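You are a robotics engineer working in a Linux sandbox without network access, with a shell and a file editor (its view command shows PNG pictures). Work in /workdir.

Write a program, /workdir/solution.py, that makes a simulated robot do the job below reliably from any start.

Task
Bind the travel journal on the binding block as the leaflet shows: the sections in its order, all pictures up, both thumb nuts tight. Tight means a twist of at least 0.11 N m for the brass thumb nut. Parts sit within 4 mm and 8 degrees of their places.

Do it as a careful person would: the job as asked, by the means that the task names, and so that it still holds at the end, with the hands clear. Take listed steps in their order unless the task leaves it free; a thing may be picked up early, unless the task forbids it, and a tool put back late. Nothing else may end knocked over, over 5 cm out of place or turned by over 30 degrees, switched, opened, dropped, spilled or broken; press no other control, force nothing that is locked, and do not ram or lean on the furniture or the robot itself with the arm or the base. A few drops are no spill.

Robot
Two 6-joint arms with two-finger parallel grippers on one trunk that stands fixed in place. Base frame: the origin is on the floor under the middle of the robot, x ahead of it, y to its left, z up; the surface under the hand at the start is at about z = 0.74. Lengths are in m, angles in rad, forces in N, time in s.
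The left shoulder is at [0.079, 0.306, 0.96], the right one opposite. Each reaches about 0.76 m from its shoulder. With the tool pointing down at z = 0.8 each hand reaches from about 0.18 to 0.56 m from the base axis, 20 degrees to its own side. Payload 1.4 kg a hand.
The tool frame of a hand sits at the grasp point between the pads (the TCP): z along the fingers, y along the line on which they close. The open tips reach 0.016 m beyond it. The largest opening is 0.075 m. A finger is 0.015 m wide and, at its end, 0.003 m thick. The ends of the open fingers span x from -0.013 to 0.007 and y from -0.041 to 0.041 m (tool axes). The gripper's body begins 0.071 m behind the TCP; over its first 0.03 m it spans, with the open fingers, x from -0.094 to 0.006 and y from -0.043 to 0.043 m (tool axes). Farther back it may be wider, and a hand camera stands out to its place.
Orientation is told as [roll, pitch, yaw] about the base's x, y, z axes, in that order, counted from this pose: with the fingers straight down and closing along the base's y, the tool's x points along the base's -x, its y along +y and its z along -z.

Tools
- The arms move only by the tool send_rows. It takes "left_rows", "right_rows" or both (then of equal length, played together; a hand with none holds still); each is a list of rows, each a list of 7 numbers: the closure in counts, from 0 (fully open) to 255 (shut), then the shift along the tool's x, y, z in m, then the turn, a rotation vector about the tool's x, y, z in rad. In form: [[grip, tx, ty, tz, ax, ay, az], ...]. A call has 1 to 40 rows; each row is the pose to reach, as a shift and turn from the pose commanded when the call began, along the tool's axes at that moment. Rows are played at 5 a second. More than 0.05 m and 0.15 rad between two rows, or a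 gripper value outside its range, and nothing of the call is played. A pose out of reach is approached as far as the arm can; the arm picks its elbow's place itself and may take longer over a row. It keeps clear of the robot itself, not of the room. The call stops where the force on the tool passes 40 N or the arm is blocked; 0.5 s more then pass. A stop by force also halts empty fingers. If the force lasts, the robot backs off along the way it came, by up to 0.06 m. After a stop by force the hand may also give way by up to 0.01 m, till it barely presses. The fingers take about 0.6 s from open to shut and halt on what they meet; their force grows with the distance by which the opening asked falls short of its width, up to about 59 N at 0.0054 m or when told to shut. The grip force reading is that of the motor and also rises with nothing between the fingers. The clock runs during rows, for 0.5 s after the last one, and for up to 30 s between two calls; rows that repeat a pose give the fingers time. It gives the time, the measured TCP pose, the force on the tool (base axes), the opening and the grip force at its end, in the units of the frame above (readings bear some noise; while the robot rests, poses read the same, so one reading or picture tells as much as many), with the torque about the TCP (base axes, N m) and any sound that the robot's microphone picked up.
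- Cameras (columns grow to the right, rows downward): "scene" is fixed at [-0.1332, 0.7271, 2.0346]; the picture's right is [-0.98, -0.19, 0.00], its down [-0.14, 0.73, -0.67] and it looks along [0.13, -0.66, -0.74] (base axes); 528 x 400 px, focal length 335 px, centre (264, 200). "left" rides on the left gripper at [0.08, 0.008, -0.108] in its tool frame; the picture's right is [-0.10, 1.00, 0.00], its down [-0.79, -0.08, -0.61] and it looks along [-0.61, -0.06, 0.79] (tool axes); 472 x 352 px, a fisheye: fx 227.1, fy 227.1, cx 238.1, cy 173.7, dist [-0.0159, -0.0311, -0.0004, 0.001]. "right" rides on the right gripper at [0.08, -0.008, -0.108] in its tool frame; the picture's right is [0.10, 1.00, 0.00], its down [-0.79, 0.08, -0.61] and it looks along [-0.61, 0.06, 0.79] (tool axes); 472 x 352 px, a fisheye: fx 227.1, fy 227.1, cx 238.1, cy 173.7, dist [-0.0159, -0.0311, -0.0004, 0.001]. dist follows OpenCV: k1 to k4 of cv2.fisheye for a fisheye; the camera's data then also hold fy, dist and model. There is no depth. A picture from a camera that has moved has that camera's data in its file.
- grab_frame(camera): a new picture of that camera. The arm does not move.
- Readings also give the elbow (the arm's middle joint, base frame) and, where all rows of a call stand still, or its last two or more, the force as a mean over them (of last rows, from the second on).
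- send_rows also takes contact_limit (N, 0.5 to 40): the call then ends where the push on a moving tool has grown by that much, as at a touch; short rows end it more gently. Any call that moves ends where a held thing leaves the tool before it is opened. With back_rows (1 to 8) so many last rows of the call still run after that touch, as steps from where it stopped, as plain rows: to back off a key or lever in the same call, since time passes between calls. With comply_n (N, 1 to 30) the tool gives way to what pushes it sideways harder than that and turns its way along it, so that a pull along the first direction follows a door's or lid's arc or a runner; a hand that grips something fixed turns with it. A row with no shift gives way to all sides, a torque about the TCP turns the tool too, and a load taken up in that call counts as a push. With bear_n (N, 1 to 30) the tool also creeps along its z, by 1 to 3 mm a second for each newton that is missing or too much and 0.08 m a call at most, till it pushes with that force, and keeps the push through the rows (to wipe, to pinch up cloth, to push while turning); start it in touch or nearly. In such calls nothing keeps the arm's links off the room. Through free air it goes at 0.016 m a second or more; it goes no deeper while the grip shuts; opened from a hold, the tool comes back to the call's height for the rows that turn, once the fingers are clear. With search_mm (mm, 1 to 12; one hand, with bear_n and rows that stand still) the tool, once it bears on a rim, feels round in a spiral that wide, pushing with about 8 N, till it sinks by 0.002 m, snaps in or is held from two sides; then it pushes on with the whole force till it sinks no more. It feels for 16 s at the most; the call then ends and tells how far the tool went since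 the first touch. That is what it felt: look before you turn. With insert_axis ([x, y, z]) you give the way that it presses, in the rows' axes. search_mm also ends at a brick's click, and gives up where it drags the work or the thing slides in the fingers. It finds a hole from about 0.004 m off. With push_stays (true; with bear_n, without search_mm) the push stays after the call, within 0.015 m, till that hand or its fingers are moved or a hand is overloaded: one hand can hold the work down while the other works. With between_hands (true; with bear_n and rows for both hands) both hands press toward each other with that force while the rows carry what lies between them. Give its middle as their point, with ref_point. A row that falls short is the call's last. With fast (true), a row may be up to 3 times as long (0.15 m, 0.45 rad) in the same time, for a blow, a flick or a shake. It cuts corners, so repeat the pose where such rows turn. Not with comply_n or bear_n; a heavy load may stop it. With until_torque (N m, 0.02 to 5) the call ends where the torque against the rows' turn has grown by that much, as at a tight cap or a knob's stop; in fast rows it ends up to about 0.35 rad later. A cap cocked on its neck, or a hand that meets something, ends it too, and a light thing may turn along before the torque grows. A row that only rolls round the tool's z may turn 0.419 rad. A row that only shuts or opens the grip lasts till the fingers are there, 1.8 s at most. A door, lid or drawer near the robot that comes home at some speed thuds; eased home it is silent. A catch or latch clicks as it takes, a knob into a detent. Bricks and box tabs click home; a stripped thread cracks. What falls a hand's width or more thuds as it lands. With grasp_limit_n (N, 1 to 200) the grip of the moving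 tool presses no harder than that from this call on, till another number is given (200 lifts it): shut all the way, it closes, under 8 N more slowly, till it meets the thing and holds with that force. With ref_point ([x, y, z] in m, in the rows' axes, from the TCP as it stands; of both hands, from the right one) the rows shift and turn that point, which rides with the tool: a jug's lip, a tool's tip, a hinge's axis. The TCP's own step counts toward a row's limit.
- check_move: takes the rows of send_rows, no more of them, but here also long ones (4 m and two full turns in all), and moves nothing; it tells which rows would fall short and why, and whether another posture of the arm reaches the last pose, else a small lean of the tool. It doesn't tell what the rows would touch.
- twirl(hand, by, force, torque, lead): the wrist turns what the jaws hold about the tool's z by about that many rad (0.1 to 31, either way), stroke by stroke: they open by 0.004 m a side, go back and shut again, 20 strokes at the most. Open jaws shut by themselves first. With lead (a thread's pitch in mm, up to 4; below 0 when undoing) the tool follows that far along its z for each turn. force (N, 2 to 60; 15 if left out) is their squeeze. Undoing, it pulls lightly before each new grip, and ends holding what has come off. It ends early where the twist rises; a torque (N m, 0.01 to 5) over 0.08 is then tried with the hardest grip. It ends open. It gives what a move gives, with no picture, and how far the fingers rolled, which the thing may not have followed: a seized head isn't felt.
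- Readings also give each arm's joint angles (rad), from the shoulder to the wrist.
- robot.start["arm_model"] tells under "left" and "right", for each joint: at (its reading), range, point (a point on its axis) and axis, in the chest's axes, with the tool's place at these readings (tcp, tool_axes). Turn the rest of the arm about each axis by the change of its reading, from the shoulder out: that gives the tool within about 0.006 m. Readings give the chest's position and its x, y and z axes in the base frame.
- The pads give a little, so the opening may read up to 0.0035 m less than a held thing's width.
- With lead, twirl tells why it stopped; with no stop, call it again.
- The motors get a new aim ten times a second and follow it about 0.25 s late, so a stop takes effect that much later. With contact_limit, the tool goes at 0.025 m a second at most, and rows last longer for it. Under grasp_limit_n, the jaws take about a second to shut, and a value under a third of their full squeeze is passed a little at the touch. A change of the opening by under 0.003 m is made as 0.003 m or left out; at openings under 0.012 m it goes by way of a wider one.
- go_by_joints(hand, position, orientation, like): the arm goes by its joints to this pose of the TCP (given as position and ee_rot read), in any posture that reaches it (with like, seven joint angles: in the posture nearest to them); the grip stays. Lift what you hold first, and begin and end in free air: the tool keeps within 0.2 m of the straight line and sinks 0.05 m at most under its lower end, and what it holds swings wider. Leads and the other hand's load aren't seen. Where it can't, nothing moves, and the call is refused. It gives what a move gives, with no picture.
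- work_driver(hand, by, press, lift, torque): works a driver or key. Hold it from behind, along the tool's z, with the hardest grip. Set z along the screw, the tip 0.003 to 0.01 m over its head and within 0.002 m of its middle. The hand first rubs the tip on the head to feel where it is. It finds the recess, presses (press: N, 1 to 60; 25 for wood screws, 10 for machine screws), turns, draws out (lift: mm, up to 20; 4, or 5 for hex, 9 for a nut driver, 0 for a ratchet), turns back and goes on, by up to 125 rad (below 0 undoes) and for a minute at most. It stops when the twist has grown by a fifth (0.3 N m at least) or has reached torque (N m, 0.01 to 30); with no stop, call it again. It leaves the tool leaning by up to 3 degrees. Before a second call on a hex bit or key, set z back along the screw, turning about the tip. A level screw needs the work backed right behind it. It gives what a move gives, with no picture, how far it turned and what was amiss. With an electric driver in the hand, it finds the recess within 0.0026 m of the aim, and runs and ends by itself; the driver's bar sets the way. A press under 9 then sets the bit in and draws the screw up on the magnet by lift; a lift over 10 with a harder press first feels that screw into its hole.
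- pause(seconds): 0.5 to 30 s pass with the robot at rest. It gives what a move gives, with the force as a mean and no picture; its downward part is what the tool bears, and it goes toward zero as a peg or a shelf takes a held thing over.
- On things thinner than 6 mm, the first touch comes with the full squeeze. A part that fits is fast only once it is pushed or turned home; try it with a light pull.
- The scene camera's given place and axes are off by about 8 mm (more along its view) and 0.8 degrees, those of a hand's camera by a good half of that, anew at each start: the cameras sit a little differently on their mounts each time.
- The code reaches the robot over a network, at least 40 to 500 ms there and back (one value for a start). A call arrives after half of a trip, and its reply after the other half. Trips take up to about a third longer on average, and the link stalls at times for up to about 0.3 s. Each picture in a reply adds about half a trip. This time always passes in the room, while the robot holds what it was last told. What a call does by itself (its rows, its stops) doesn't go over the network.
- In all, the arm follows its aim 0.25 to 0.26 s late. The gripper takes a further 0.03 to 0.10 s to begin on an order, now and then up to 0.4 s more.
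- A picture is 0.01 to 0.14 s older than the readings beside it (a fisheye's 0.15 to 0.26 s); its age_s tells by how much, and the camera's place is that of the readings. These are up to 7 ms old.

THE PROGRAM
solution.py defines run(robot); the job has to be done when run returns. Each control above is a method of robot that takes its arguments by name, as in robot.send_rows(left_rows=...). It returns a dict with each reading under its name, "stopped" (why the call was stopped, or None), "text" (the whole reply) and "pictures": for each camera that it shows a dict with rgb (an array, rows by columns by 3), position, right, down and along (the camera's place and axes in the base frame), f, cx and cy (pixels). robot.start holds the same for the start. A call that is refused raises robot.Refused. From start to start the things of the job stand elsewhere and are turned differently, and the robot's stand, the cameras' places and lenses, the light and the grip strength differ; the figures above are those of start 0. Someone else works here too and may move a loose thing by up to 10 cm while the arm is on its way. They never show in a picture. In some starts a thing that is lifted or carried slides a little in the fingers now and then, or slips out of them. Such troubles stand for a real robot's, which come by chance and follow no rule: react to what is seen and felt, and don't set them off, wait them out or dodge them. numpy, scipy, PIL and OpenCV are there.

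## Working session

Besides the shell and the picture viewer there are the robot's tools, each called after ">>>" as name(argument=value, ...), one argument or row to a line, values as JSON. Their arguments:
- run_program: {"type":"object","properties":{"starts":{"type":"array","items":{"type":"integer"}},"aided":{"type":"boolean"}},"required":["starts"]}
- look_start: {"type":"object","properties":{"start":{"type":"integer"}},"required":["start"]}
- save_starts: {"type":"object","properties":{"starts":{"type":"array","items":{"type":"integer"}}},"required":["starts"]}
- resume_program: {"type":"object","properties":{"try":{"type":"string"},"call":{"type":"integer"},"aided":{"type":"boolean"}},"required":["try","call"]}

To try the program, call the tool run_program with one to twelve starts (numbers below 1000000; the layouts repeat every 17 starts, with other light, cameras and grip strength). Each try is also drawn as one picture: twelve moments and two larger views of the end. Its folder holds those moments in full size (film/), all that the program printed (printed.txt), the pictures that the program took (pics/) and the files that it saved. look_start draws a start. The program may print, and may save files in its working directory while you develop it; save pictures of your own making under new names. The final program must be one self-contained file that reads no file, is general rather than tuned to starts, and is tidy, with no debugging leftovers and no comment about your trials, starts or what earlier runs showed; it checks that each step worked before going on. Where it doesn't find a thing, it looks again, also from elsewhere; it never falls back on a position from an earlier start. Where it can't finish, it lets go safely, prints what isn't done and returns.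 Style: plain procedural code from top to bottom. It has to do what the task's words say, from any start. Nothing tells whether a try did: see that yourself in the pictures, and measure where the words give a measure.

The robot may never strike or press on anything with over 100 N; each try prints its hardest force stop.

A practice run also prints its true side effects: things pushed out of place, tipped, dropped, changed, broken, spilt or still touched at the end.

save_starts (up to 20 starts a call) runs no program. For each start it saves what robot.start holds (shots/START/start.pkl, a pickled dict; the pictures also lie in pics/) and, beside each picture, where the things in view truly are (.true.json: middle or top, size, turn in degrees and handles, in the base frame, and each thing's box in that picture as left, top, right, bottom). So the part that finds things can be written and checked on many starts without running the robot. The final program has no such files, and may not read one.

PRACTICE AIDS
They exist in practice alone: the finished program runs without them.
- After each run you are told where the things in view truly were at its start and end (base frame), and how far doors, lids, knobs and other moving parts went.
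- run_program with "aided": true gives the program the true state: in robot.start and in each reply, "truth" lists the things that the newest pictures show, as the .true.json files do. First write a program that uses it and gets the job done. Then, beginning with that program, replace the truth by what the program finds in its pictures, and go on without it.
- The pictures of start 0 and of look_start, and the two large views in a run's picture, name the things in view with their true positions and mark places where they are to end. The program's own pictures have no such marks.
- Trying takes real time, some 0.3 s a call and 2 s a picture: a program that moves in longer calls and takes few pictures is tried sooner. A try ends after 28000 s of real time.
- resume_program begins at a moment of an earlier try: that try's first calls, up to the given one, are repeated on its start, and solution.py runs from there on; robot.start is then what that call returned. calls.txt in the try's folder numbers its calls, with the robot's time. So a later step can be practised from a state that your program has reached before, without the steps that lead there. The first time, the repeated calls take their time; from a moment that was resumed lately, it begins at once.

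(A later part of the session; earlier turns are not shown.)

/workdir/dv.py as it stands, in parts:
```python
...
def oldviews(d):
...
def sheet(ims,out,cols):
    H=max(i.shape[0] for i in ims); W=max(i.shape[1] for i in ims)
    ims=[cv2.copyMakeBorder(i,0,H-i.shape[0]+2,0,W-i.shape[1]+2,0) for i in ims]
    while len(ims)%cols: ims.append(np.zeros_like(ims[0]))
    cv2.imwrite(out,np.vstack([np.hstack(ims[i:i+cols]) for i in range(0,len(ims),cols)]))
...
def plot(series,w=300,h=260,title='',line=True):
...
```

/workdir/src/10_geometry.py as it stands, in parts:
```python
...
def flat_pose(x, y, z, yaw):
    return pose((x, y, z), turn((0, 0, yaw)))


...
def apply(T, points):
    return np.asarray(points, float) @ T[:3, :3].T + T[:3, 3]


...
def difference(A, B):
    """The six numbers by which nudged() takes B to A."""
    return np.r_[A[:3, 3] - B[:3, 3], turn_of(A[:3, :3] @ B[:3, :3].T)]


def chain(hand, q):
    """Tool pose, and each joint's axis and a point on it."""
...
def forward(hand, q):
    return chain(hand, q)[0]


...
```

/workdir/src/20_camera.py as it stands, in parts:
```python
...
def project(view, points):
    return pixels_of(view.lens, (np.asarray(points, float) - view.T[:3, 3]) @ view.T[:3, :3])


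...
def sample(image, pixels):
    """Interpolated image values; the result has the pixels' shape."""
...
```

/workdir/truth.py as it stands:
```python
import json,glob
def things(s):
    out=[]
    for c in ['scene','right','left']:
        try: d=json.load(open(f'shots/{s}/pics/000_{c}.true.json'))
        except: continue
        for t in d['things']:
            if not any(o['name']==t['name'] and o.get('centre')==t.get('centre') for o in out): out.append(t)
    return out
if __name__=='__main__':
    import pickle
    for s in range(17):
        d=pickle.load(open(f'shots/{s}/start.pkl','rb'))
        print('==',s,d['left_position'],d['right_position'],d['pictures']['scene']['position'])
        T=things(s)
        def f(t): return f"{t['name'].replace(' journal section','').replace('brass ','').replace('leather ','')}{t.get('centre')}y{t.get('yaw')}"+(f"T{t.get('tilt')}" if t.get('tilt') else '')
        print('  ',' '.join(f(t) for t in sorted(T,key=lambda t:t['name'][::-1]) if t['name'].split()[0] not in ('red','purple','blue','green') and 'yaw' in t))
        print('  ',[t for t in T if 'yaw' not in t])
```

>>> run_program(
  starts=[17,18,19,20],
  aided=true,
)

```text
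start 17: the program ran to its end; ended at 159 s after 83 calls; force stops 0; side effects: none; picture: runs/008_start17/film.png
truly, at the start (base frame, m): binding block middle [0.523, -0.023, 0.755], turned -92.0 degrees; brass post bar middle [0.682, -0.164, 0.77], turned 166.0 degrees; black back cover middle [0.375, -0.048, 0.756], turned -72.0 degrees; purple journal section middle [0.439, -0.26, 0.756], turned -90.0 degrees; yellow journal section middle [0.484, 0.186, 0.756], turned -81.0 degrees; teal journal section middle [0.745, 0.227, 0.756], turned -81.0 degrees; red journal section middle [0.527, -0.26, 0.756], turned -90.0 degrees; green journal section middle [0.571, 0.2, 0.756], turned -81.0 degrees; pink journal section middle [0.615, -0.259, 0.756], turned -90.0 degrees; blue journal section middle [0.658, 0.213, 0.756], turned -81.0 degrees; orange journal section middle [0.351, -0.26, 0.756], turned -90.0 degrees; brown front cover middle [0.644, -0.018, 0.756], turned -100.0 degrees; leather washer middle [0.485, -0.388, 0.758], turned 90.0 degrees; leather washer middle [0.535, -0.388, 0.758], turned 90.0 degrees; brass thumb nut middle [0.52, -0.454, 0.746], turned -93.0 degrees; brass thumb nut middle [0.338, -0.392, 0.746], turned -54.0 degrees
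truly, at the end (base frame, m): binding block middle [0.523, -0.023, 0.755], turned -92.0 degrees; brass post bar middle [0.682, -0.164, 0.77], turned 166.0 degrees; black back cover middle [0.375, -0.048, 0.756], turned -72.0 degrees; purple journal section middle [0.439, -0.26, 0.756], turned -90.0 degrees; yellow journal section middle [0.484, 0.186, 0.756], turned -81.0 degrees; teal journal section middle [0.745, 0.227, 0.756], turned -81.0 degrees; red journal section middle [0.527, -0.26, 0.756], turned -90.0 degrees; green journal section middle [0.571, 0.2, 0.756], turned -81.0 degrees; pink journal section middle [0.615, -0.259, 0.756], turned -90.0 degrees; blue journal section middle [0.658, 0.213, 0.756], turned -81.0 degrees; orange journal section middle [0.351, -0.26, 0.756], turned -90.0 degrees; brown front cover middle [0.644, -0.018, 0.756], turned -100.0 degrees; leather washer middle [0.485, -0.388, 0.758], turned 90.0 degrees; leather washer middle [0.535, -0.388, 0.758], turned 90.0 degrees; brass thumb nut middle [0.52, -0.454, 0.746], turned -93.0 degrees; brass thumb nut middle [0.338, -0.392, 0.746], turned -54.0 degrees
1.0 None [  3.56  -8.44 -11.8   18.49   1.93  37.06]
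1.9 None [ 2.95 -9.79 20.67 14.77 -5.14 18.95]
2.8 None [  1.95 -10.24  17.41   7.02  -4.95   7.45] time: 2.8
left_position: [0.331, 0.3006, 0.9345]
left_ee_rot: [-0.001, -0.011, -0.009]
left_contact_force: [0.5, 0.4, 1.3]
left_ft_torque: [-0.02, 0.05, -0.03]
left_opening: 0.075
left_gripper_force:

start 18: the program ran to its end; ended at 166 s after 83 calls; force stops 0; side effects: none; picture: runs/008_start18/film.png
truly, at the start (base frame, m): binding block middle [0.421, 0.02, 0.755], turned -90.0 degrees; brass post bar middle [0.353, -0.402, 0.77], turned 85.0 degrees; black back cover middle [0.272, 0.005, 0.756], turned -85.0 degrees; purple journal section middle [0.388, -0.195, 0.756], turned -87.0 degrees; yellow journal section middle [0.295, 0.229, 0.756], turned -83.0 degrees; teal journal section middle [0.557, 0.262, 0.756], turned -83.0 degrees; red journal section middle [0.476, -0.19, 0.756], turned -87.0 degrees; green journal section middle [0.383, 0.24, 0.756], turned -83.0 degrees; pink journal section middle [0.564, -0.185, 0.756], turned -87.0 degrees; blue journal section middle [0.47, 0.251, 0.756], turned -83.0 degrees; orange journal section middle [0.3, -0.199, 0.756], turned -87.0 degrees; brown front cover middle [0.563, 0.039, 0.756], turned -85.0 degrees; leather washer middle [0.394, -0.33, 0.758], turned 90.0 degrees; leather washer middle [0.444, -0.33, 0.758], turned 90.0 degrees; brass thumb nut middle [0.516, -0.371, 0.748], turned -1.0 degrees; brass thumb nut middle [0.429, -0.415, 0.746], turned -68.0 degrees
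truly, at the end (base frame, m): binding block middle [0.421, 0.02, 0.755], turned -90.0 degrees; brass post bar middle [0.353, -0.402, 0.77], turned 85.0 degrees; black back cover middle [0.272, 0.005, 0.756], turned -85.0 degrees; purple journal section middle [0.388, -0.195, 0.756], turned -87.0 degrees; yellow journal section middle [0.295, 0.229, 0.756], turned -83.0 degrees; teal journal section middle [0.557, 0.262, 0.756], turned -83.0 degrees; red journal section middle [0.476, -0.19, 0.756], turned -87.0 degrees; green journal section middle [0.383, 0.24, 0.756], turned -83.0 degrees; pink journal section middle [0.564, -0.185, 0.756], turned -87.0 degrees; blue journal section middle [0.47, 0.251, 0.756], turned -83.0 degrees; orange journal section middle [0.3, -0.199, 0.756], turned -87.0 degrees; brown front cover middle [0.563, 0.039, 0.756], turned -85.0 degrees; leather washer middle [0.394, -0.33, 0.758], turned 90.0 degrees; leather washer middle [0.444, -0.33, 0.758], turned 90.0 degrees; brass thumb nut middle [0.516, -0.371, 0.748], turned -1.0 degrees; brass thumb nut middle [0.429, -0.415, 0.746], turned -68.0 degrees
1.4 None [ -1.97  16.32  -9.03  15.63  -9.64 -39.96]
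2.4 None [ -3.97  19.11  -5.    26.17  -9.06 -16.96]
3.2 None [ -3.35  16.08  -5.82   5.99  -8.81 -10.35] time: 3.2
left_position: [0.3304, 0.3012, 0.9278]
left_ee_rot: [0.009, 0.014, 0.009]
left_contact_force: [1.5, 0.4, 0.9]
left_ft_torque: [0.01, 0.03, 0.02]
left_opening: 0.075
left_gripper_force: 0.1

start 19: the program ran to its end; ended at 169 s after 83 calls; force stops 0; side effects: none; picture: runs/008_start19/film.png
truly, at the start (base frame, m): binding block middle [0.507, 0.015, 0.755], turned -97.0 degrees; brass post bar middle [0.347, -0.328, 0.77], turned -156.0 degrees; black back cover middle [0.361, 0.006, 0.756], turned -77.0 degrees; purple journal section middle [0.461, -0.195, 0.756], turned -90.0 degrees; yellow journal section middle [0.394, 0.313, 0.756], turned -107.0 degrees; teal journal section middle [0.646, 0.234, 0.756], turned -107.0 degrees; red journal section middle [0.549, -0.195, 0.756], turned -90.0 degrees; green journal section middle [0.478, 0.286, 0.756], turned -107.0 degrees; pink journal section middle [0.637, -0.195, 0.756], turned -90.0 degrees; blue journal section middle [0.562, 0.26, 0.756], turned -107.0 degrees; orange journal section middle [0.373, -0.195, 0.756], turned -90.0 degrees; brown front cover middle [0.634, 0.033, 0.756], turned -78.0 degrees; leather washer middle [0.518, -0.328, 0.758], turned 91.0 degrees; leather washer middle [0.568, -0.328, 0.758], turned 91.0 degrees; brass thumb nut middle [0.708, -0.383, 0.746], turned -103.0 degrees; brass thumb nut middle [0.402, -0.423, 0.746], turned 36.0 degrees
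truly, at the end (base frame, m): binding block middle [0.507, 0.015, 0.755], turned -97.0 degrees; brass post bar middle [0.347, -0.328, 0.77], turned -156.0 degrees; black back cover middle [0.361, 0.006, 0.756], turned -77.0 degrees; purple journal section middle [0.461, -0.195, 0.756], turned -90.0 degrees; yellow journal section middle [0.394, 0.313, 0.756], turned -107.0 degrees; teal journal section middle [0.646, 0.234, 0.756], turned -107.0 degrees; red journal section middle [0.549, -0.195, 0.756], turned -90.0 degrees; green journal section middle [0.478, 0.286, 0.756], turned -107.0 degrees; pink journal section middle [0.637, -0.195, 0.756], turned -90.0 degrees; blue journal section middle [0.562, 0.26, 0.756], turned -107.0 degrees; orange journal section middle [0.373, -0.195, 0.756], turned -90.0 degrees; brown front cover middle [0.634, 0.033, 0.756], turned -78.0 degrees; leather washer middle [0.518, -0.328, 0.758], turned 91.0 degrees; leather washer middle [0.568, -0.328, 0.758], turned 91.0 degrees; brass thumb nut middle [0.708, -0.383, 0.746], turned -103.0 degrees; brass thumb nut middle [0.402, -0.423, 0.746], turned 36.0 degrees
1.1 None [ -1.61  -5.75 -15.25  21.16  -2.1   40.39]
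2.0 None [ 1.35 -7.04 -5.49 24.66 -5.05 25.85]
3.0 None [-0.37 -7.13 -5.67  6.99 -4.88  6.63] time: 3.0
left_position: [0.331, 0.2998, 0.9351]
left_ee_rot: [0.002, -0.007, -0.009]
left_contact_force: [-0.2, -0.6, 1.1]
left_ft_torque: [0.02, 0.01, -0.03]
left_opening: 0.075
left_gripper_force:

start 20: the program ran to its end; ended at 172 s after 83 calls; force stops 0; side effects: none; picture: runs/008_start20/film.png
truly, at the start (base frame, m): binding block middle [0.46, 0.064, 0.755], turned -99.0 degrees; brass post bar middle [0.309, -0.304, 0.77], turned -116.0 degrees; black back cover middle [0.305, 0.105, 0.756], turned -93.0 degrees; purple journal section middle [0.384, -0.153, 0.756], turned -89.0 degrees; yellow journal section middle [0.334, 0.378, 0.756], turned -102.0 degrees; teal journal section middle [0.592, 0.324, 0.756], turned -102.0 degrees; red journal section middle [0.472, -0.151, 0.756], turned -89.0 degrees; green journal section middle [0.42, 0.36, 0.756], turned -102.0 degrees; pink journal section middle [0.56, -0.149, 0.756], turned -89.0 degrees; blue journal section middle [0.506, 0.342, 0.756], turned -102.0 degrees; orange journal section middle [0.296, -0.154, 0.756], turned -89.0 degrees; brown front cover middle [0.602, 0.058, 0.756], turned -104.0 degrees; leather washer middle [0.474, -0.288, 0.758], turned 90.0 degrees; leather washer middle [0.524, -0.288, 0.758], turned 90.0 degrees; brass thumb nut middle [0.589, -0.264, 0.754], turned 152.0 degrees; brass thumb nut middle [0.572, -0.385, 0.746], turned 157.0 degrees
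truly, at the end (base frame, m): binding block middle [0.46, 0.064, 0.755], turned -99.0 degrees; brass post bar middle [0.309, -0.304, 0.77], turned -116.0 degrees; black back cover middle [0.305, 0.105, 0.756], turned -93.0 degrees; purple journal section middle [0.384, -0.153, 0.756], turned -89.0 degrees; yellow journal section middle [0.334, 0.378, 0.756], turned -102.0 degrees; teal journal section middle [0.592, 0.324, 0.756], turned -102.0 degrees; red journal section middle [0.472, -0.151, 0.756], turned -89.0 degrees; green journal section middle [0.42, 0.36, 0.756], turned -102.0 degrees; pink journal section middle [0.56, -0.149, 0.756], turned -89.0 degrees; blue journal section middle [0.506, 0.342, 0.756], turned -102.0 degrees; orange journal section middle [0.296, -0.154, 0.756], turned -89.0 degrees; brown front cover middle [0.602, 0.058, 0.756], turned -104.0 degrees; leather washer middle [0.474, -0.288, 0.758], turned 90.0 degrees; leather washer middle [0.524, -0.288, 0.758], turned 90.0 degrees; brass thumb nut middle [0.589, -0.264, 0.754], turned 152.0 degrees; brass thumb nut middle [0.572, -0.385, 0.746], turned 157.0 degrees
1.2 None [  0.22  -6.37 -16.33  17.49   4.    40.22]
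2.5 None [  0.45  17.51 -11.37  29.58   0.49  33.44]
3.5 None [ -0.4   17.05 -10.81   7.46   0.02  11.6 ] time: 3.5
left_position: [0.3311, 0.2995, 0.935]
left_ee_rot: [-0.004, -0.009, -0.008]
left_contact_force: [0.1, -0.6, 1.1]
left_ft_torque: [-0.06, -0.01, 0.0]
left_opening: 0.075
left_gripper_force:
```

```bash
cd /workdir; cat > t15.py <<'E'
from dv import *
np.set_printoptions(precision=1)
def load(d): return [Record(**x) for x in pickle.load(open(f'runs/{d}/data.pkl','rb'))]
def torque(h,q):
    T,axes,pts=chain(h,q)
    # masses: upper, fore, wrist, hand
    coms=[(pts[1]+pts[2])/2,(pts[2]+pts[3])/2,(pts[3]+pts[4])/2,apply(T,(-0.02,0,-0.11))]; m=[1.4,1.0,0.8,1.0]; first=[1,2,3,5]
    return np.array([sum(mm*9.81*np.cross(c-pts[j],-UP)@axes[j] for c,mm,f in zip(coms,m,first) if j<=f) for j in range(6)])
if __name__=='__main__':
  S={};rows=[]
  for s in (17,18,19,20):
    D=load(f'008_start{s}')
    for h in HANDS:
        E=[x for x in D if x.h==h]
        M=[x for x in E if x.kind=='move']
        err=np.array([(x.qj+x.qp)/2-x.goal for x in M]); dT=np.array([difference(forward(h,(x.qj+x.qp)/2),forward(h,x.goal)) for x in M])
        print(s,h,'rms q',np.sqrt((err**2).mean(0))*1e3,'T',np.sqrt((dT**2).mean(0))*1e3,'qj-qp',np.std([x.qj-x.qp for x in M],0)*1e3,'pause',np.sqrt(np.mean([(b.qj-a.qj)**2 for a,b in zip(E,E[1:]) if b.kind=='pause'],0))*1e3)
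        for j in range(6):
            dq=np.array([(x.goal-x.q0)[j] for x in M]); lag=np.array([((x.qj+x.qp)/2-x.c)[j] for x in M]); tau=np.array([torque(h,x.goal)[j] for x in M])
            v=np.array([abs((x.goal-x.q0)[j])/x.n*(1 if not x.ease or x.n==1 else (3-2/x.n)/x.n) for x in M])
            if s in (17,18):
                S.setdefault((0,j),[]).append((np.sign(dq)*np.log2(1+np.abs(dq)*1e3),lag*1e3)); S.setdefault((1,j),[]).append((tau,lag*1e3)); S.setdefault((2,j),[]).append((np.sign(dq)*np.log2(1+v*1e3),lag*1e3))
  sheet([plot(S[k],title=str(k),line=False,h=300) for k in sorted(S)],'v/a.png',6)
E
python3 t15.py
```

```text
17 left rms q [ 3.6  8.3 11.1  6.5  4.7  5.5] T [1.9 1.1 2.5 4.8 9.2 4.7] qj-qp [0.9 1.3 2.  1.4 1.  0.9] pause [0.7 1.1 1.1 3.6 3.9 4.7]
17 right rms q [2.3 7.9 9.5 5.4 3.5 3.1] T [1.5 1.  1.8 4.7 6.8 3.3] qj-qp [0.7 1.  1.3 1.  0.9 0.9] pause [0.9 0.6 1.6 2.5 2.4 4.3]
18 left rms q [1.8 5.  4.6 4.  3.  3.4] T [1.1 0.7 1.7 3.1 6.7 3.9] qj-qp [0.8 0.9 1.5 1.  1.  1. ] pause [0.6 1.4 2.3 0.9 2.8 1.8]
18 right rms q [2.1 6.1 5.5 4.2 4.5 3.4] T [1.1 0.9 1.8 4.4 7.  3.1] qj-qp [0.7 0.8 1.1 1.  0.8 0.9] pause [0.9 1.8 2.7 2.7 2.5 2.6]
19 left rms q [1.8 5.1 5.  4.5 5.5 4. ] T [1.1 1.  1.4 5.6 5.7 4.2] qj-qp [0.7 0.8 1.1 1.1 0.9 0.9] pause [0.6 0.8 1.4 3.  2.2 5.6]
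19 right rms q [2.2 6.8 5.9 5.3 4.  4.6] T [1.  0.8 1.9 3.9 6.9 4.4] qj-qp [0.8 0.9 1.1 1.1 0.8 0.9] pause [0.6 1.5 1.9 2.7 3.3 7.6]
20 left rms q [2.  7.9 3.7 3.3 5.2 3.9] T [1.1 0.8 1.7 5.1 7.7 3.6] qj-qp [0.8 0.9 1.1 1.1 0.9 1. ] pause [0.6 0.9 0.9 2.2 1.6 2.3]
20 right rms q [2.3 5.3 3.5 4.3 4.7 4.5] T [1.1 0.9 1.3 4.8 6.4 4.6] qj-qp [0.6 1.  1.2 1.2 0.9 1. ] pause [0.9 0.4 1.1 3.2 3.9 3. ]
```

View /workdir/v/a.png

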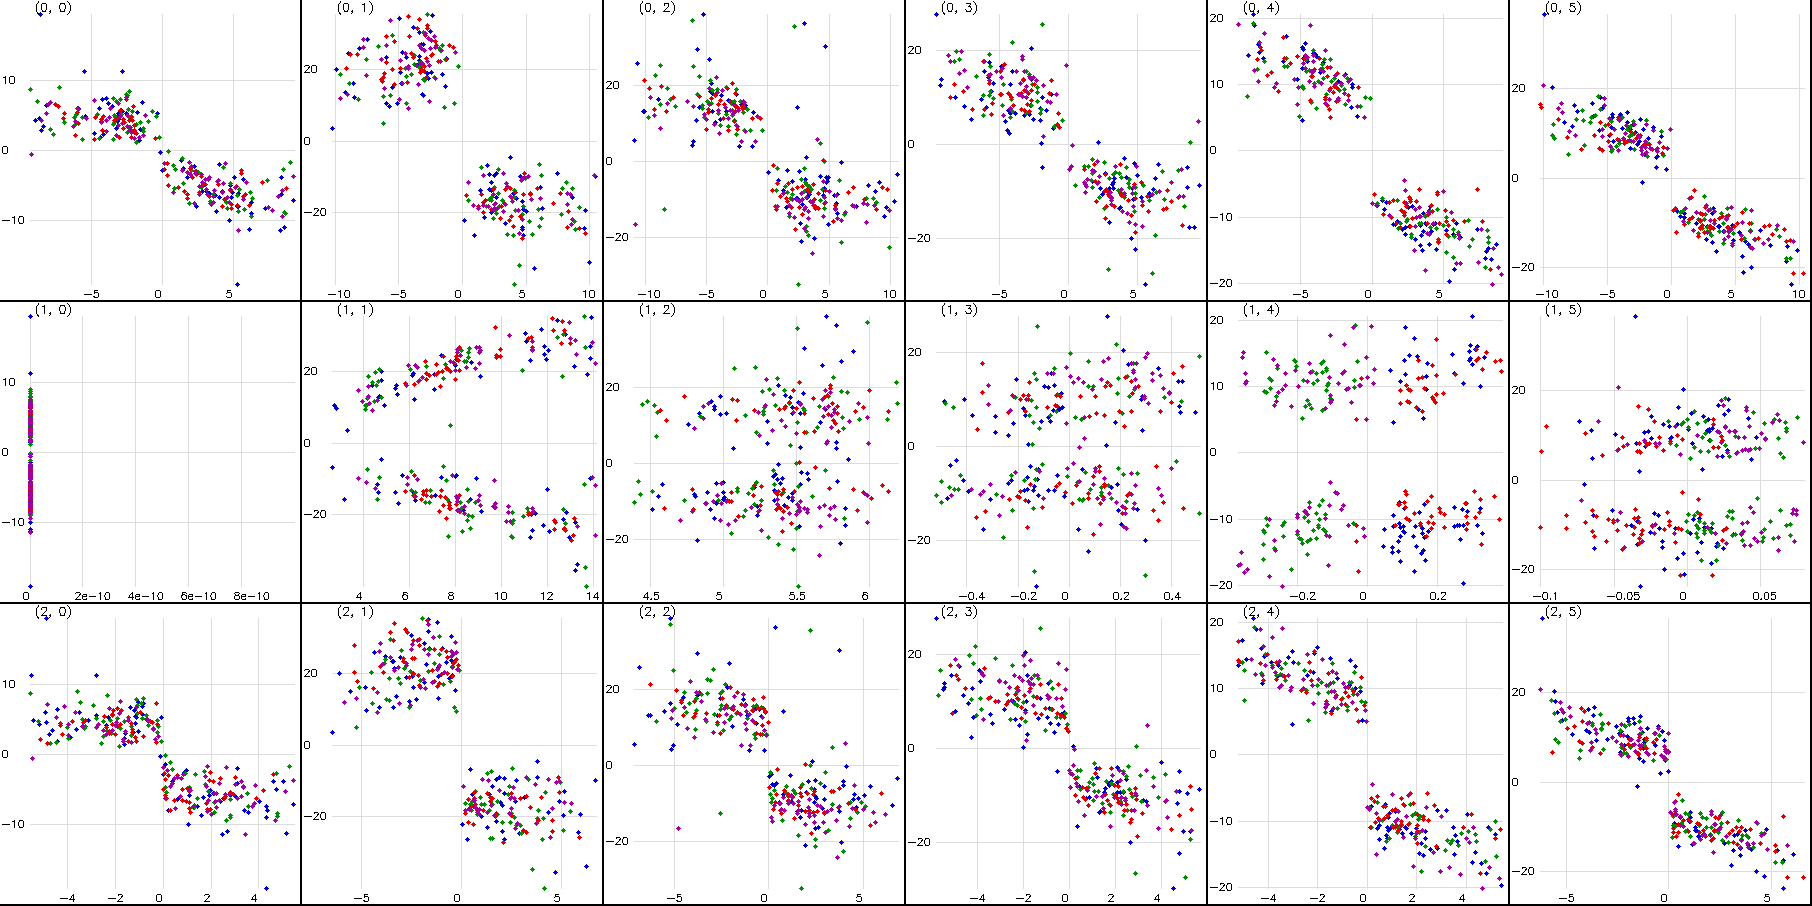

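```bash
cd /workdir; cat > t16.py <<'E'
from t15 import *
def lever(h,q):
    T,axes,pts=chain(h,q); return np.hypot(pts[4][0]-SHOULDER_X,pts[4][1]-SIDE[h]*SHOULDER_Y)
for j in range(6):
  out=[]
  for s in (17,18,19,20):
    D=load(f'008_start{s}')
    for h in HANDS:
        M=[x for x in D if x.h==h and x.kind=='move' and x.goal[2]>0.75]
        dq=np.array([(x.goal-x.q0)[j] for x in M]); lag=np.array([((x.qj+x.qp)/2-x.c)[j] for x in M])*1e3; tau=np.array([torque(h,x.goal)[j] for x in M]); d=np.sign(dq)
        r=np.array([lever(h,x.goal)-0.4 for x in M])
        v=np.array([abs((x.goal-x.q0)[j])/x.n*(1 if not x.ease or x.n==1 else (3-2/x.n)/x.n) for x in M])
        k=np.abs(dq)>0.006
        A=np.c_[d*0+1,-d,-d*np.minimum(v,0.03)/0.03]
        if j==1: A=np.c_[A,r,-d*r]
        if j in(3,4): A=np.c_[A,tau]
        th=np.linalg.lstsq(A[k],lag[k],rcond=None)[0]; out.append(np.r_[th,np.std((lag-A@th)[k])])
  print('joint',j+1); print(np.array(out).T)
D=load('008_start18'); e=np.array([difference(forward(x.h,x.qj),forward(x.h,x.qp)) for x in D]); print(e.std(0)*1e3*10,e.mean(0)*1e4)
for j in range(6): u=np.unique(np.round([x.qj[j] for x in D if x.h=='right'],3)); dd=np.diff(u); print(j,np.unique((dd[dd<0.008]*1e3).round(),return_counts=True))
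E
python3 t16.py
```

```text
joint 1
[[-1.  -0.7 -0.7 -0.8 -0.2  0.4 -0.3  1.2]
 [ 5.9  6.1  6.1  5.5  6.1  6.4  5.2  6.7]
 [ 1.8 -1.2 -3.5 -0.4 -1.7 -1.6  0.5 -1.2]
 [ 3.5  2.1  1.2  1.9  1.6  2.1  2.1  1.5]]
joint 2
[[ 2.3  1.2  2.9  4.4  2.   2.4  3.7  3.6]
 [23.3 22.9 23.  23.2 21.3 24.2 22.8 23.6]
 [-3.5 -5.4 -1.9 -2.7 -2.8 -1.3 -1.3 -3.9]
 [-1.9 -1.6 11.5 14.7 13.6  8.1 12.9 12.4]
 [67.2 41.3 63.6 60.8 73.1 70.2 64.3 54.6]
 [ 4.   4.3  1.9  2.5  2.6  3.1  3.   2.6]]
joint 3
[[ 4.1  3.   3.   1.1  3.3  3.5  1.9  1. ]
 [12.6 12.1 11.5 12.9 13.  12.9 12.6 11.6]
 [-3.3  4.9  3.2  0.7  0.9  3.5  1.1  3.1]
 [ 7.5  5.7  3.3  3.   4.   4.2  3.   3.3]]
joint 4
[[-0.5  0.7 -0.5  1.9  0.5 -0.7  0.7  0.8]
 [ 7.8  9.1 10.4 11.9 12.   8.6 11.4  9.4]
 [ 6.4  8.   3.3  4.2  4.5  8.7  1.8  5.5]
 [-0.9  0.5  1.8 -1.5  0.   1.1  2.3  1.5]
 [ 5.1  4.2  2.8  3.1  3.7  3.   2.7  3.9]]
joint 5
[[-1.6  2.2 -2.1  0.9 -1.6  0.2 -0.   3.5]
 [12.1 10.5  9.  10.3 12.6 10.2 11.5 10.4]
 [ 3.5  3.1  5.2  7.2  4.2  5.8  6.2  5.8]
 [11.7 14.9 13.6  7.3 11.3  5.8  6.2 17.9]
 [ 2.5  2.3  2.   2.6  2.5  2.5  2.5  2.4]]
joint 6
[[ 0.1 -0.4 -0.9 -0.  -0.7  0.9 -0.3  1. ]
 [10.7  9.7  9.3  9.5  8.7  9.4  9.2  9.9]
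 [ 7.6  4.5  4.7  6.2  9.8  8.8  7.4  8.3]
 [ 4.   2.7  2.8  2.5  2.6  3.6  2.8  2.6]]
[ 2.7  2.8  2.6  9.1 10.8 10.3] [-0.4 -0.   0.6 -0.5  1.3 -0.3]
0 (array([1., 2., 3., 4., 5., 6., 7.]), array([5, 9, 8, 3, 6, 3, 6]))
1 (array([1., 2., 3., 4., 5., 6., 7., 8.]), array([ 2, 12,  7,  3,  7,  1,  6,  2]))
2 (array([1., 2., 3., 4., 5., 6., 7.]), array([2, 8, 3, 2, 4, 3, 8]))
3 (array([1., 2., 3., 4., 5., 6., 7.]), array([ 6, 13,  4,  5,  9,  3,  4]))
4 (array([1., 2., 3., 4., 5., 6., 7.]), array([ 4, 12,  5,  2,  5,  5,  6]))
5 (array([1., 2., 3., 4., 5., 6., 7.]), array([ 2, 12,  7,  5, 10,  4,  6]))
```

```bash
cd /workdir
cat >> dv.py <<'E'
def rect(view,P,z,u0,u1,v0,v1,res=0.00025,grid=10):
    U,W=np.meshgrid(np.arange(u0,u1,res)+res/2,np.arange(v1,v0,-res)-res/2); uv=project(view,apply(P,np.stack([U,W,U*0+z],-1)))
    im=cv2.remap(view.rgb,uv.astype(np.float32),None,cv2.INTER_CUBIC)[...,::-1].copy(); ov=im.copy()
    for x in range(int(np.ceil(u0*1000/grid))*grid,int(u1*1000)+1,grid):
        c=int(round((x/1000-u0)/res)); cv2.line(ov,(c,0),(c,9999),(255,255,255) if x else (0,255,255))
        if x%(2*grid)==0: cv2.putText(im,str(x),(c+2,10),0,0.4,(255,255,255));cv2.putText(ov,str(x),(c+2,10),0,0.4,(255,255,255))
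    for y in range(int(np.ceil(v0*1000/grid))*grid,int(v1*1000)+1,grid):
        c=int(round((v1-y/1000)/res)); cv2.line(ov,(0,c),(9999,c),(255,255,255) if y else (0,255,255))
        if y%(2*grid)==0: cv2.putText(im,str(y),(2,c-2),0,0.4,(255,255,255));cv2.putText(ov,str(y),(2,c-2),0,0.4,(255,255,255))
    return cv2.addWeighted(im,0.7,ov,0.3,0)
E
cat > t17.py <<'E'
from dv import *
from truth import things
res=pickle.load(open('camtrue.pkl','rb')); V=oldviews('004_start0')
for r in res['004_start0']: V[r.i].T=r.cam
t=[t for t in things(0) if t['name']=='binding block'][0]; P=flat_pose(*t['centre'][:2],0,np.radians(t['yaw']))
sheet([rect(V[i],P,z,-.112,.112,-.06,.06) for i in (26,27,15) for z in (0.77,0.76)],'v/a.png',2)
E
python3 t17.py
```

```text
(no output)
```

View /workdir/v/a.png

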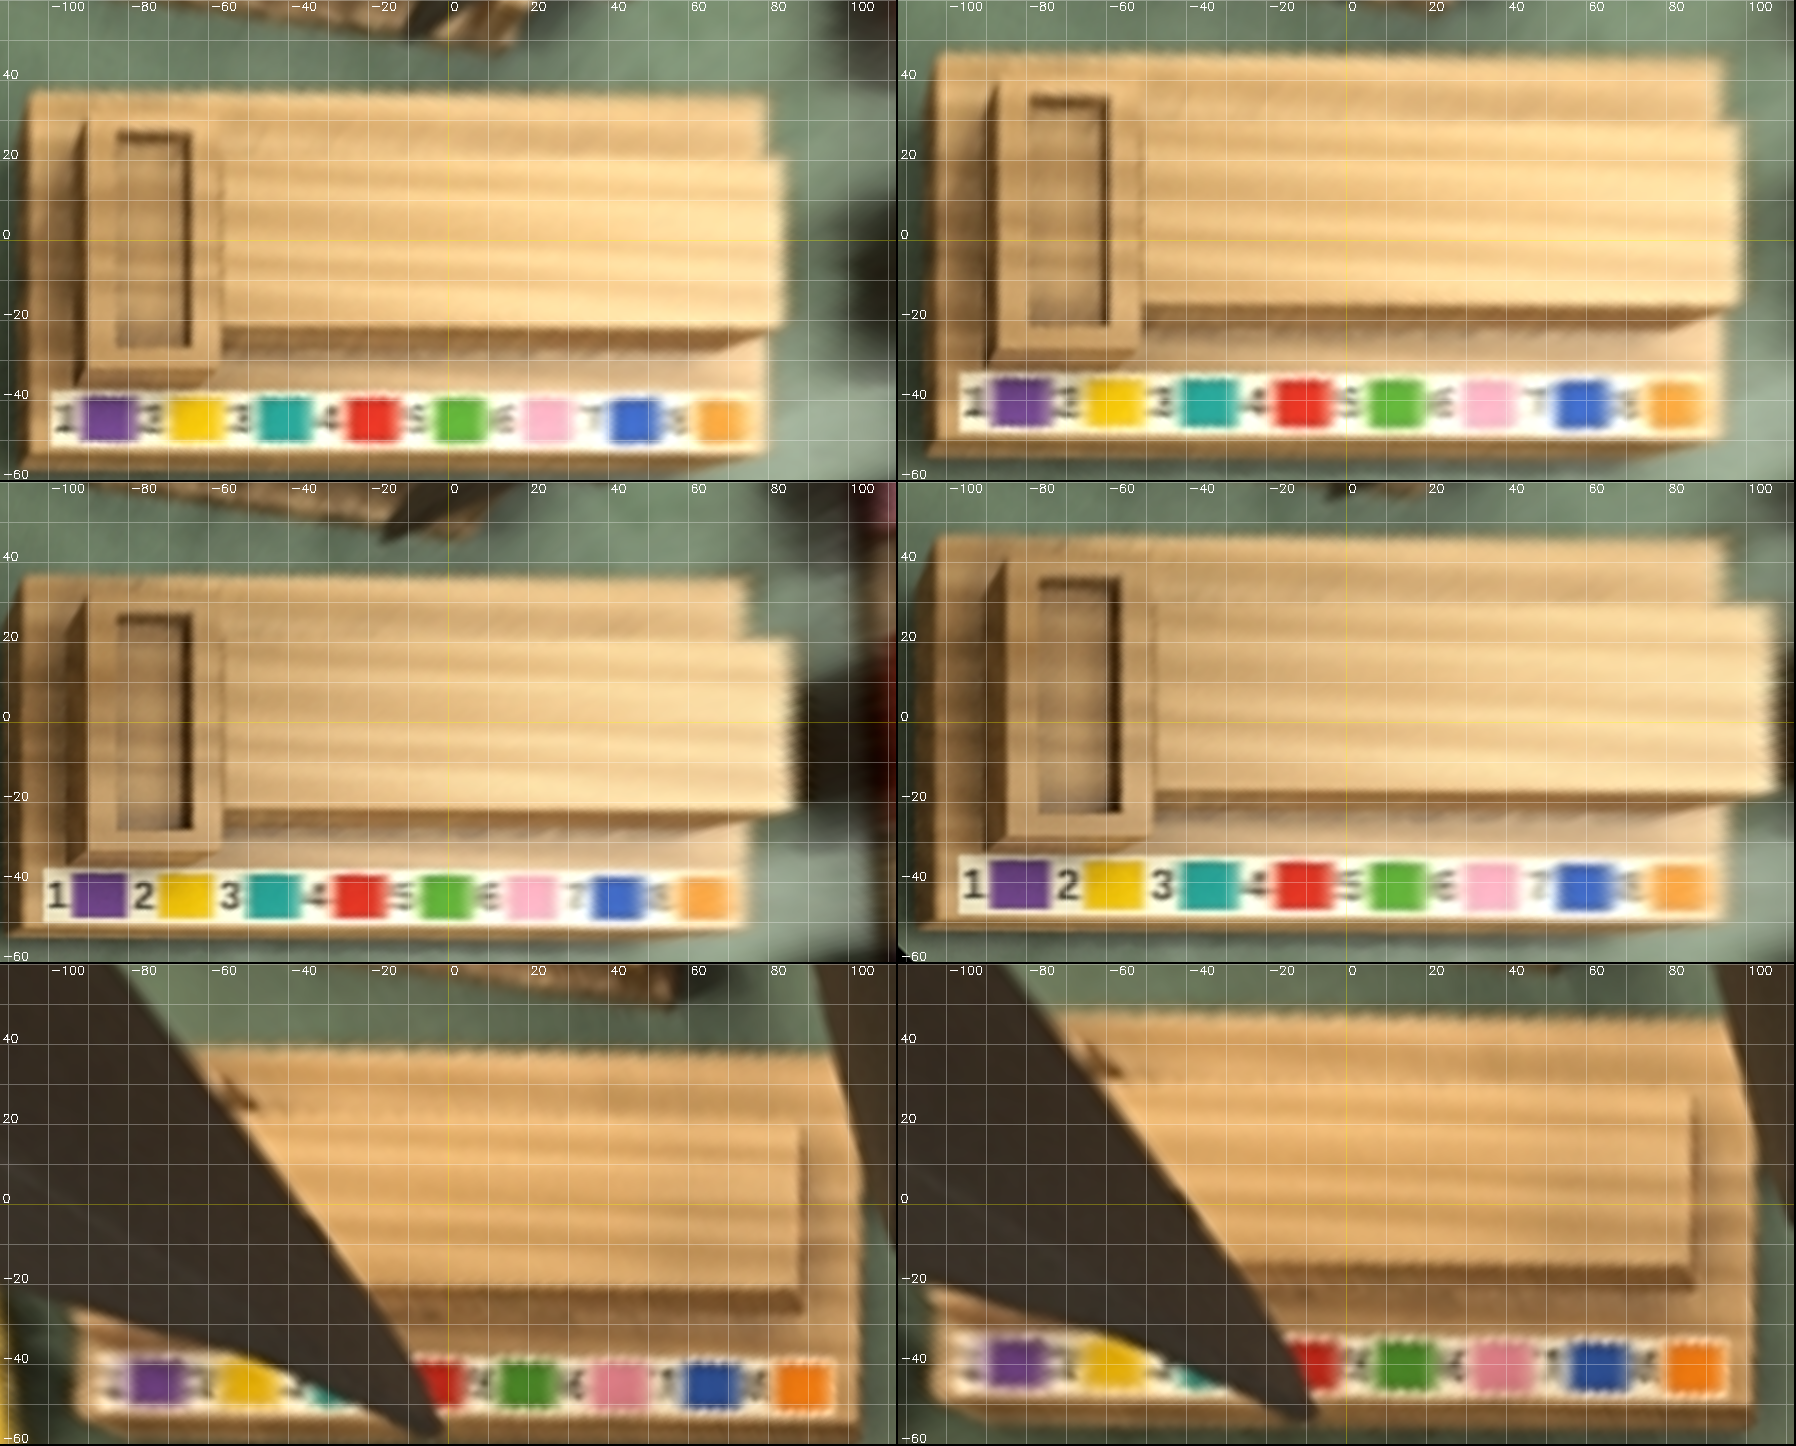

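```bash
cd /workdir; cat > t18.py <<'E'
from dv import *
from truth import things
import io,contextlib
acc={}; tab=[]
def table_colour(v):
    X,Y=np.meshgrid(np.arange(.25,.72,.006),np.arange(-.5,.5,.006)); P=np.stack([X,Y,X*0+.74],-1).reshape(-1,3)
    P=P[np.linalg.norm(P-v.T[:3,3],axis=1)<0.5]
    uv=project(v,P); c=sample(v.rgb.astype(np.float32),uv)[sample(v.clear,uv)>0.99]
    l=np.log(c+3); f=np.c_[l[:,0]-l[:,1],l[:,2]-l[:,1]]; m=np.array([-0.15,-0.25])
    for s in (0.2,0.15,0.1,0.07,0.05,0.05): w=np.exp(-0.5*((f-m)**2).sum(1)/s**2)*(c[:,1]>40); m=(f*w[:,None]).sum(0)/w.sum()
    return np.median(c[w>0.3],0),(w>0.3).mean()
for s in range(9):
    with contextlib.redirect_stdout(io.StringIO()): V=oldviews(f'006_start{s}')
    T={t['name'].split()[0]:t for t in things(s) if 'section' in t['name'] or 'cover' in t['name'] or 'block' in t['name']}
    for h in HANDS:
        row=[]
        for v in V:
            if v.hand!=h or v.tool[2,3]>1.1: continue
            tc,fr=table_colour(v); row.append(np.r_[tc[1],tc[0]/tc[1]*100,tc[2]/tc[1]*100])
            for n,t in T.items():
                P=flat_pose(*t['centre'][:2],0.758,np.radians(t['yaw']))
                if np.linalg.norm(P[:3,3]-v.T[:3,3])>0.36: continue
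                uv=project(v,apply(P,[(u,w,0) for u in np.linspace(-.06,-.045,5) for w in np.linspace(-.008,.008,5)]))
                if sample(v.clear,uv).min()<0.99: continue
                c=np.median(sample(v.rgb.astype(np.float32),uv),0); acc.setdefault(n,[]).append(np.r_[c/tc,c])
        print(s,h[0],' | '.join(str(r.round().astype(int)) for r in row))
for n,a in acc.items():
    a=np.array(a); ch=a[:,:3]/a[:,:3].sum(1,keepdims=True); raw=a[:,3:]/a[:,3:].sum(1,keepdims=True)
    d=np.linalg.norm(ch-np.median(ch,0),axis=1); dr=np.linalg.norm(raw-np.median(raw,0),axis=1)
    print(n,len(a),np.median(a[:,:3],0),np.median(a[:,3:],0),'chroma dev',np.percentile(d,[50,85]).round(3)*100,np.percentile(dr,[50,85]).round(3)*100,'level',np.percentile(a[:,:3].sum(1)/np.median(a[:,:3].sum(1)),[5,95]))
E
python3 t18.py
```

```text
0 l [113  88  77] | [120  87  77] | [135  87  76] | [119  87  76] | [134  89  77]
0 r [117  91  77] | [117  91  76] | [115  91  75] | [115  90  76] | [124  90  76]
1 l [121  89  75] | [145  89  77] | [152  89  77] | [148  89  77] | [123  90  76]
1 r [140  91  77] | [120  90  77] | [128  90  76] | [131  89  76] | [121  89  76]
2 l [113  92  78] | [117  92  79] | [122  92  79] | [115  92  78] | [116  93  79]
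2 r [134  93  80] | [134  92  78] | [129  92  78] | [138  93  78] | [131  92  79]
3 l [137  91  83] | [133  90  82] | [145  90  82] | [139  90  83] | [132  91  83]
3 r [155  97  81] | [136  96  79] | [130  96  78] | [142  96  79] | [112  96  79]
4 l [136  93  81] | [139  92  80] | [146  93  81] | [128  92  80] | [128  93  81]
4 r [145  92  83] | [132  94  85] | [138  93  83] | [139  92  82] | [113  91  81]
5 l [99 86 78] | [141  86  81] | [112  86  79] | [116  86  79] | [104  87  78]
5 r [125  84  82] | [110  85  81] | [104  84  81] | [115  85  81] | [104  85  81]
6 l [122  91  80] | [148  92  83] | [119  90  81] | [137  90  81] | [123  90  80]
6 r [176  91  84] | [154  91  84] | [147  90  83] | [143  89  82] | [132  89  82]
7 l [128  91  81] | [139  91  82] | [161  93  83] | [147  91  82] | [128  91  81]
7 r [174  91  85] | [152  89  84] | [147  89  84] | [174  90  84] | [148  90  84]
8 l [133  90  79] | [130  90  79] | [128  90  79] | [133  89  79] | [129  91  81]
8 r [172  91  84] | [146  91  83] | [155  91  82] | [155  91  82] | [143  89  81]
binding 21 [1.91 1.38 1.18] [240.25 184.29 122.99] chroma dev [1.8 2.7] [1.5 2.8] level [0.7  1.16]
black 20 [0.53 0.41 0.47] [66.44 56.32 52.29] chroma dev [0.9 1.7] [1.3 2.4] level [0.79 1.4 ]
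yellow 12 [2.07 1.58 0.47] [245.91 213.56  43.8 ] chroma dev [4.1 6.1] [3.6 5.5] level [0.84 1.14]
green 12 [0.79 1.18 0.55] [ 89.54 148.28  54.37] chroma dev [1.  1.6] [0.9 1.2] level [0.86 1.18]
orange 18 [1.97 1.12 0.54] [248.69 144.01  56.89] chroma dev [5.1 8.3] [4.  7.3] level [0.86 1.19]
purple 19 [1.1  0.63 1.51] [131.42  83.12 156.  ] chroma dev [0.6 1. ] [1.2 2.5] level [0.89 1.22]
red 17 [1.83 0.46 0.45] [223.79  60.9   44.67] chroma dev [2.6 5.5] [2.6 5.3] level [0.84 1.08]
blue 12 [0.55 0.75 1.68] [ 63.84  92.96 164.61] chroma dev [0.9 1.3] [1.  1.8] level [0.87 1.1 ]
teal 6 [0.41 1.21 1.44] [ 47.44 151.24 140.51] chroma dev [0.5 1.3] [1.1 1.5] level [0.92 1.06]
brown 10 [1.28 0.63 0.41] [149.68  85.51  44.7 ] chroma dev [1.9 2.4] [1.5 2.6] level [0.91 1.2 ]
pink 8 [2.01 1.26 1.75] [236.38 160.94 173.89] chroma dev [3.  4.7] [2.7 3.7] level [0.62 1.05]
```

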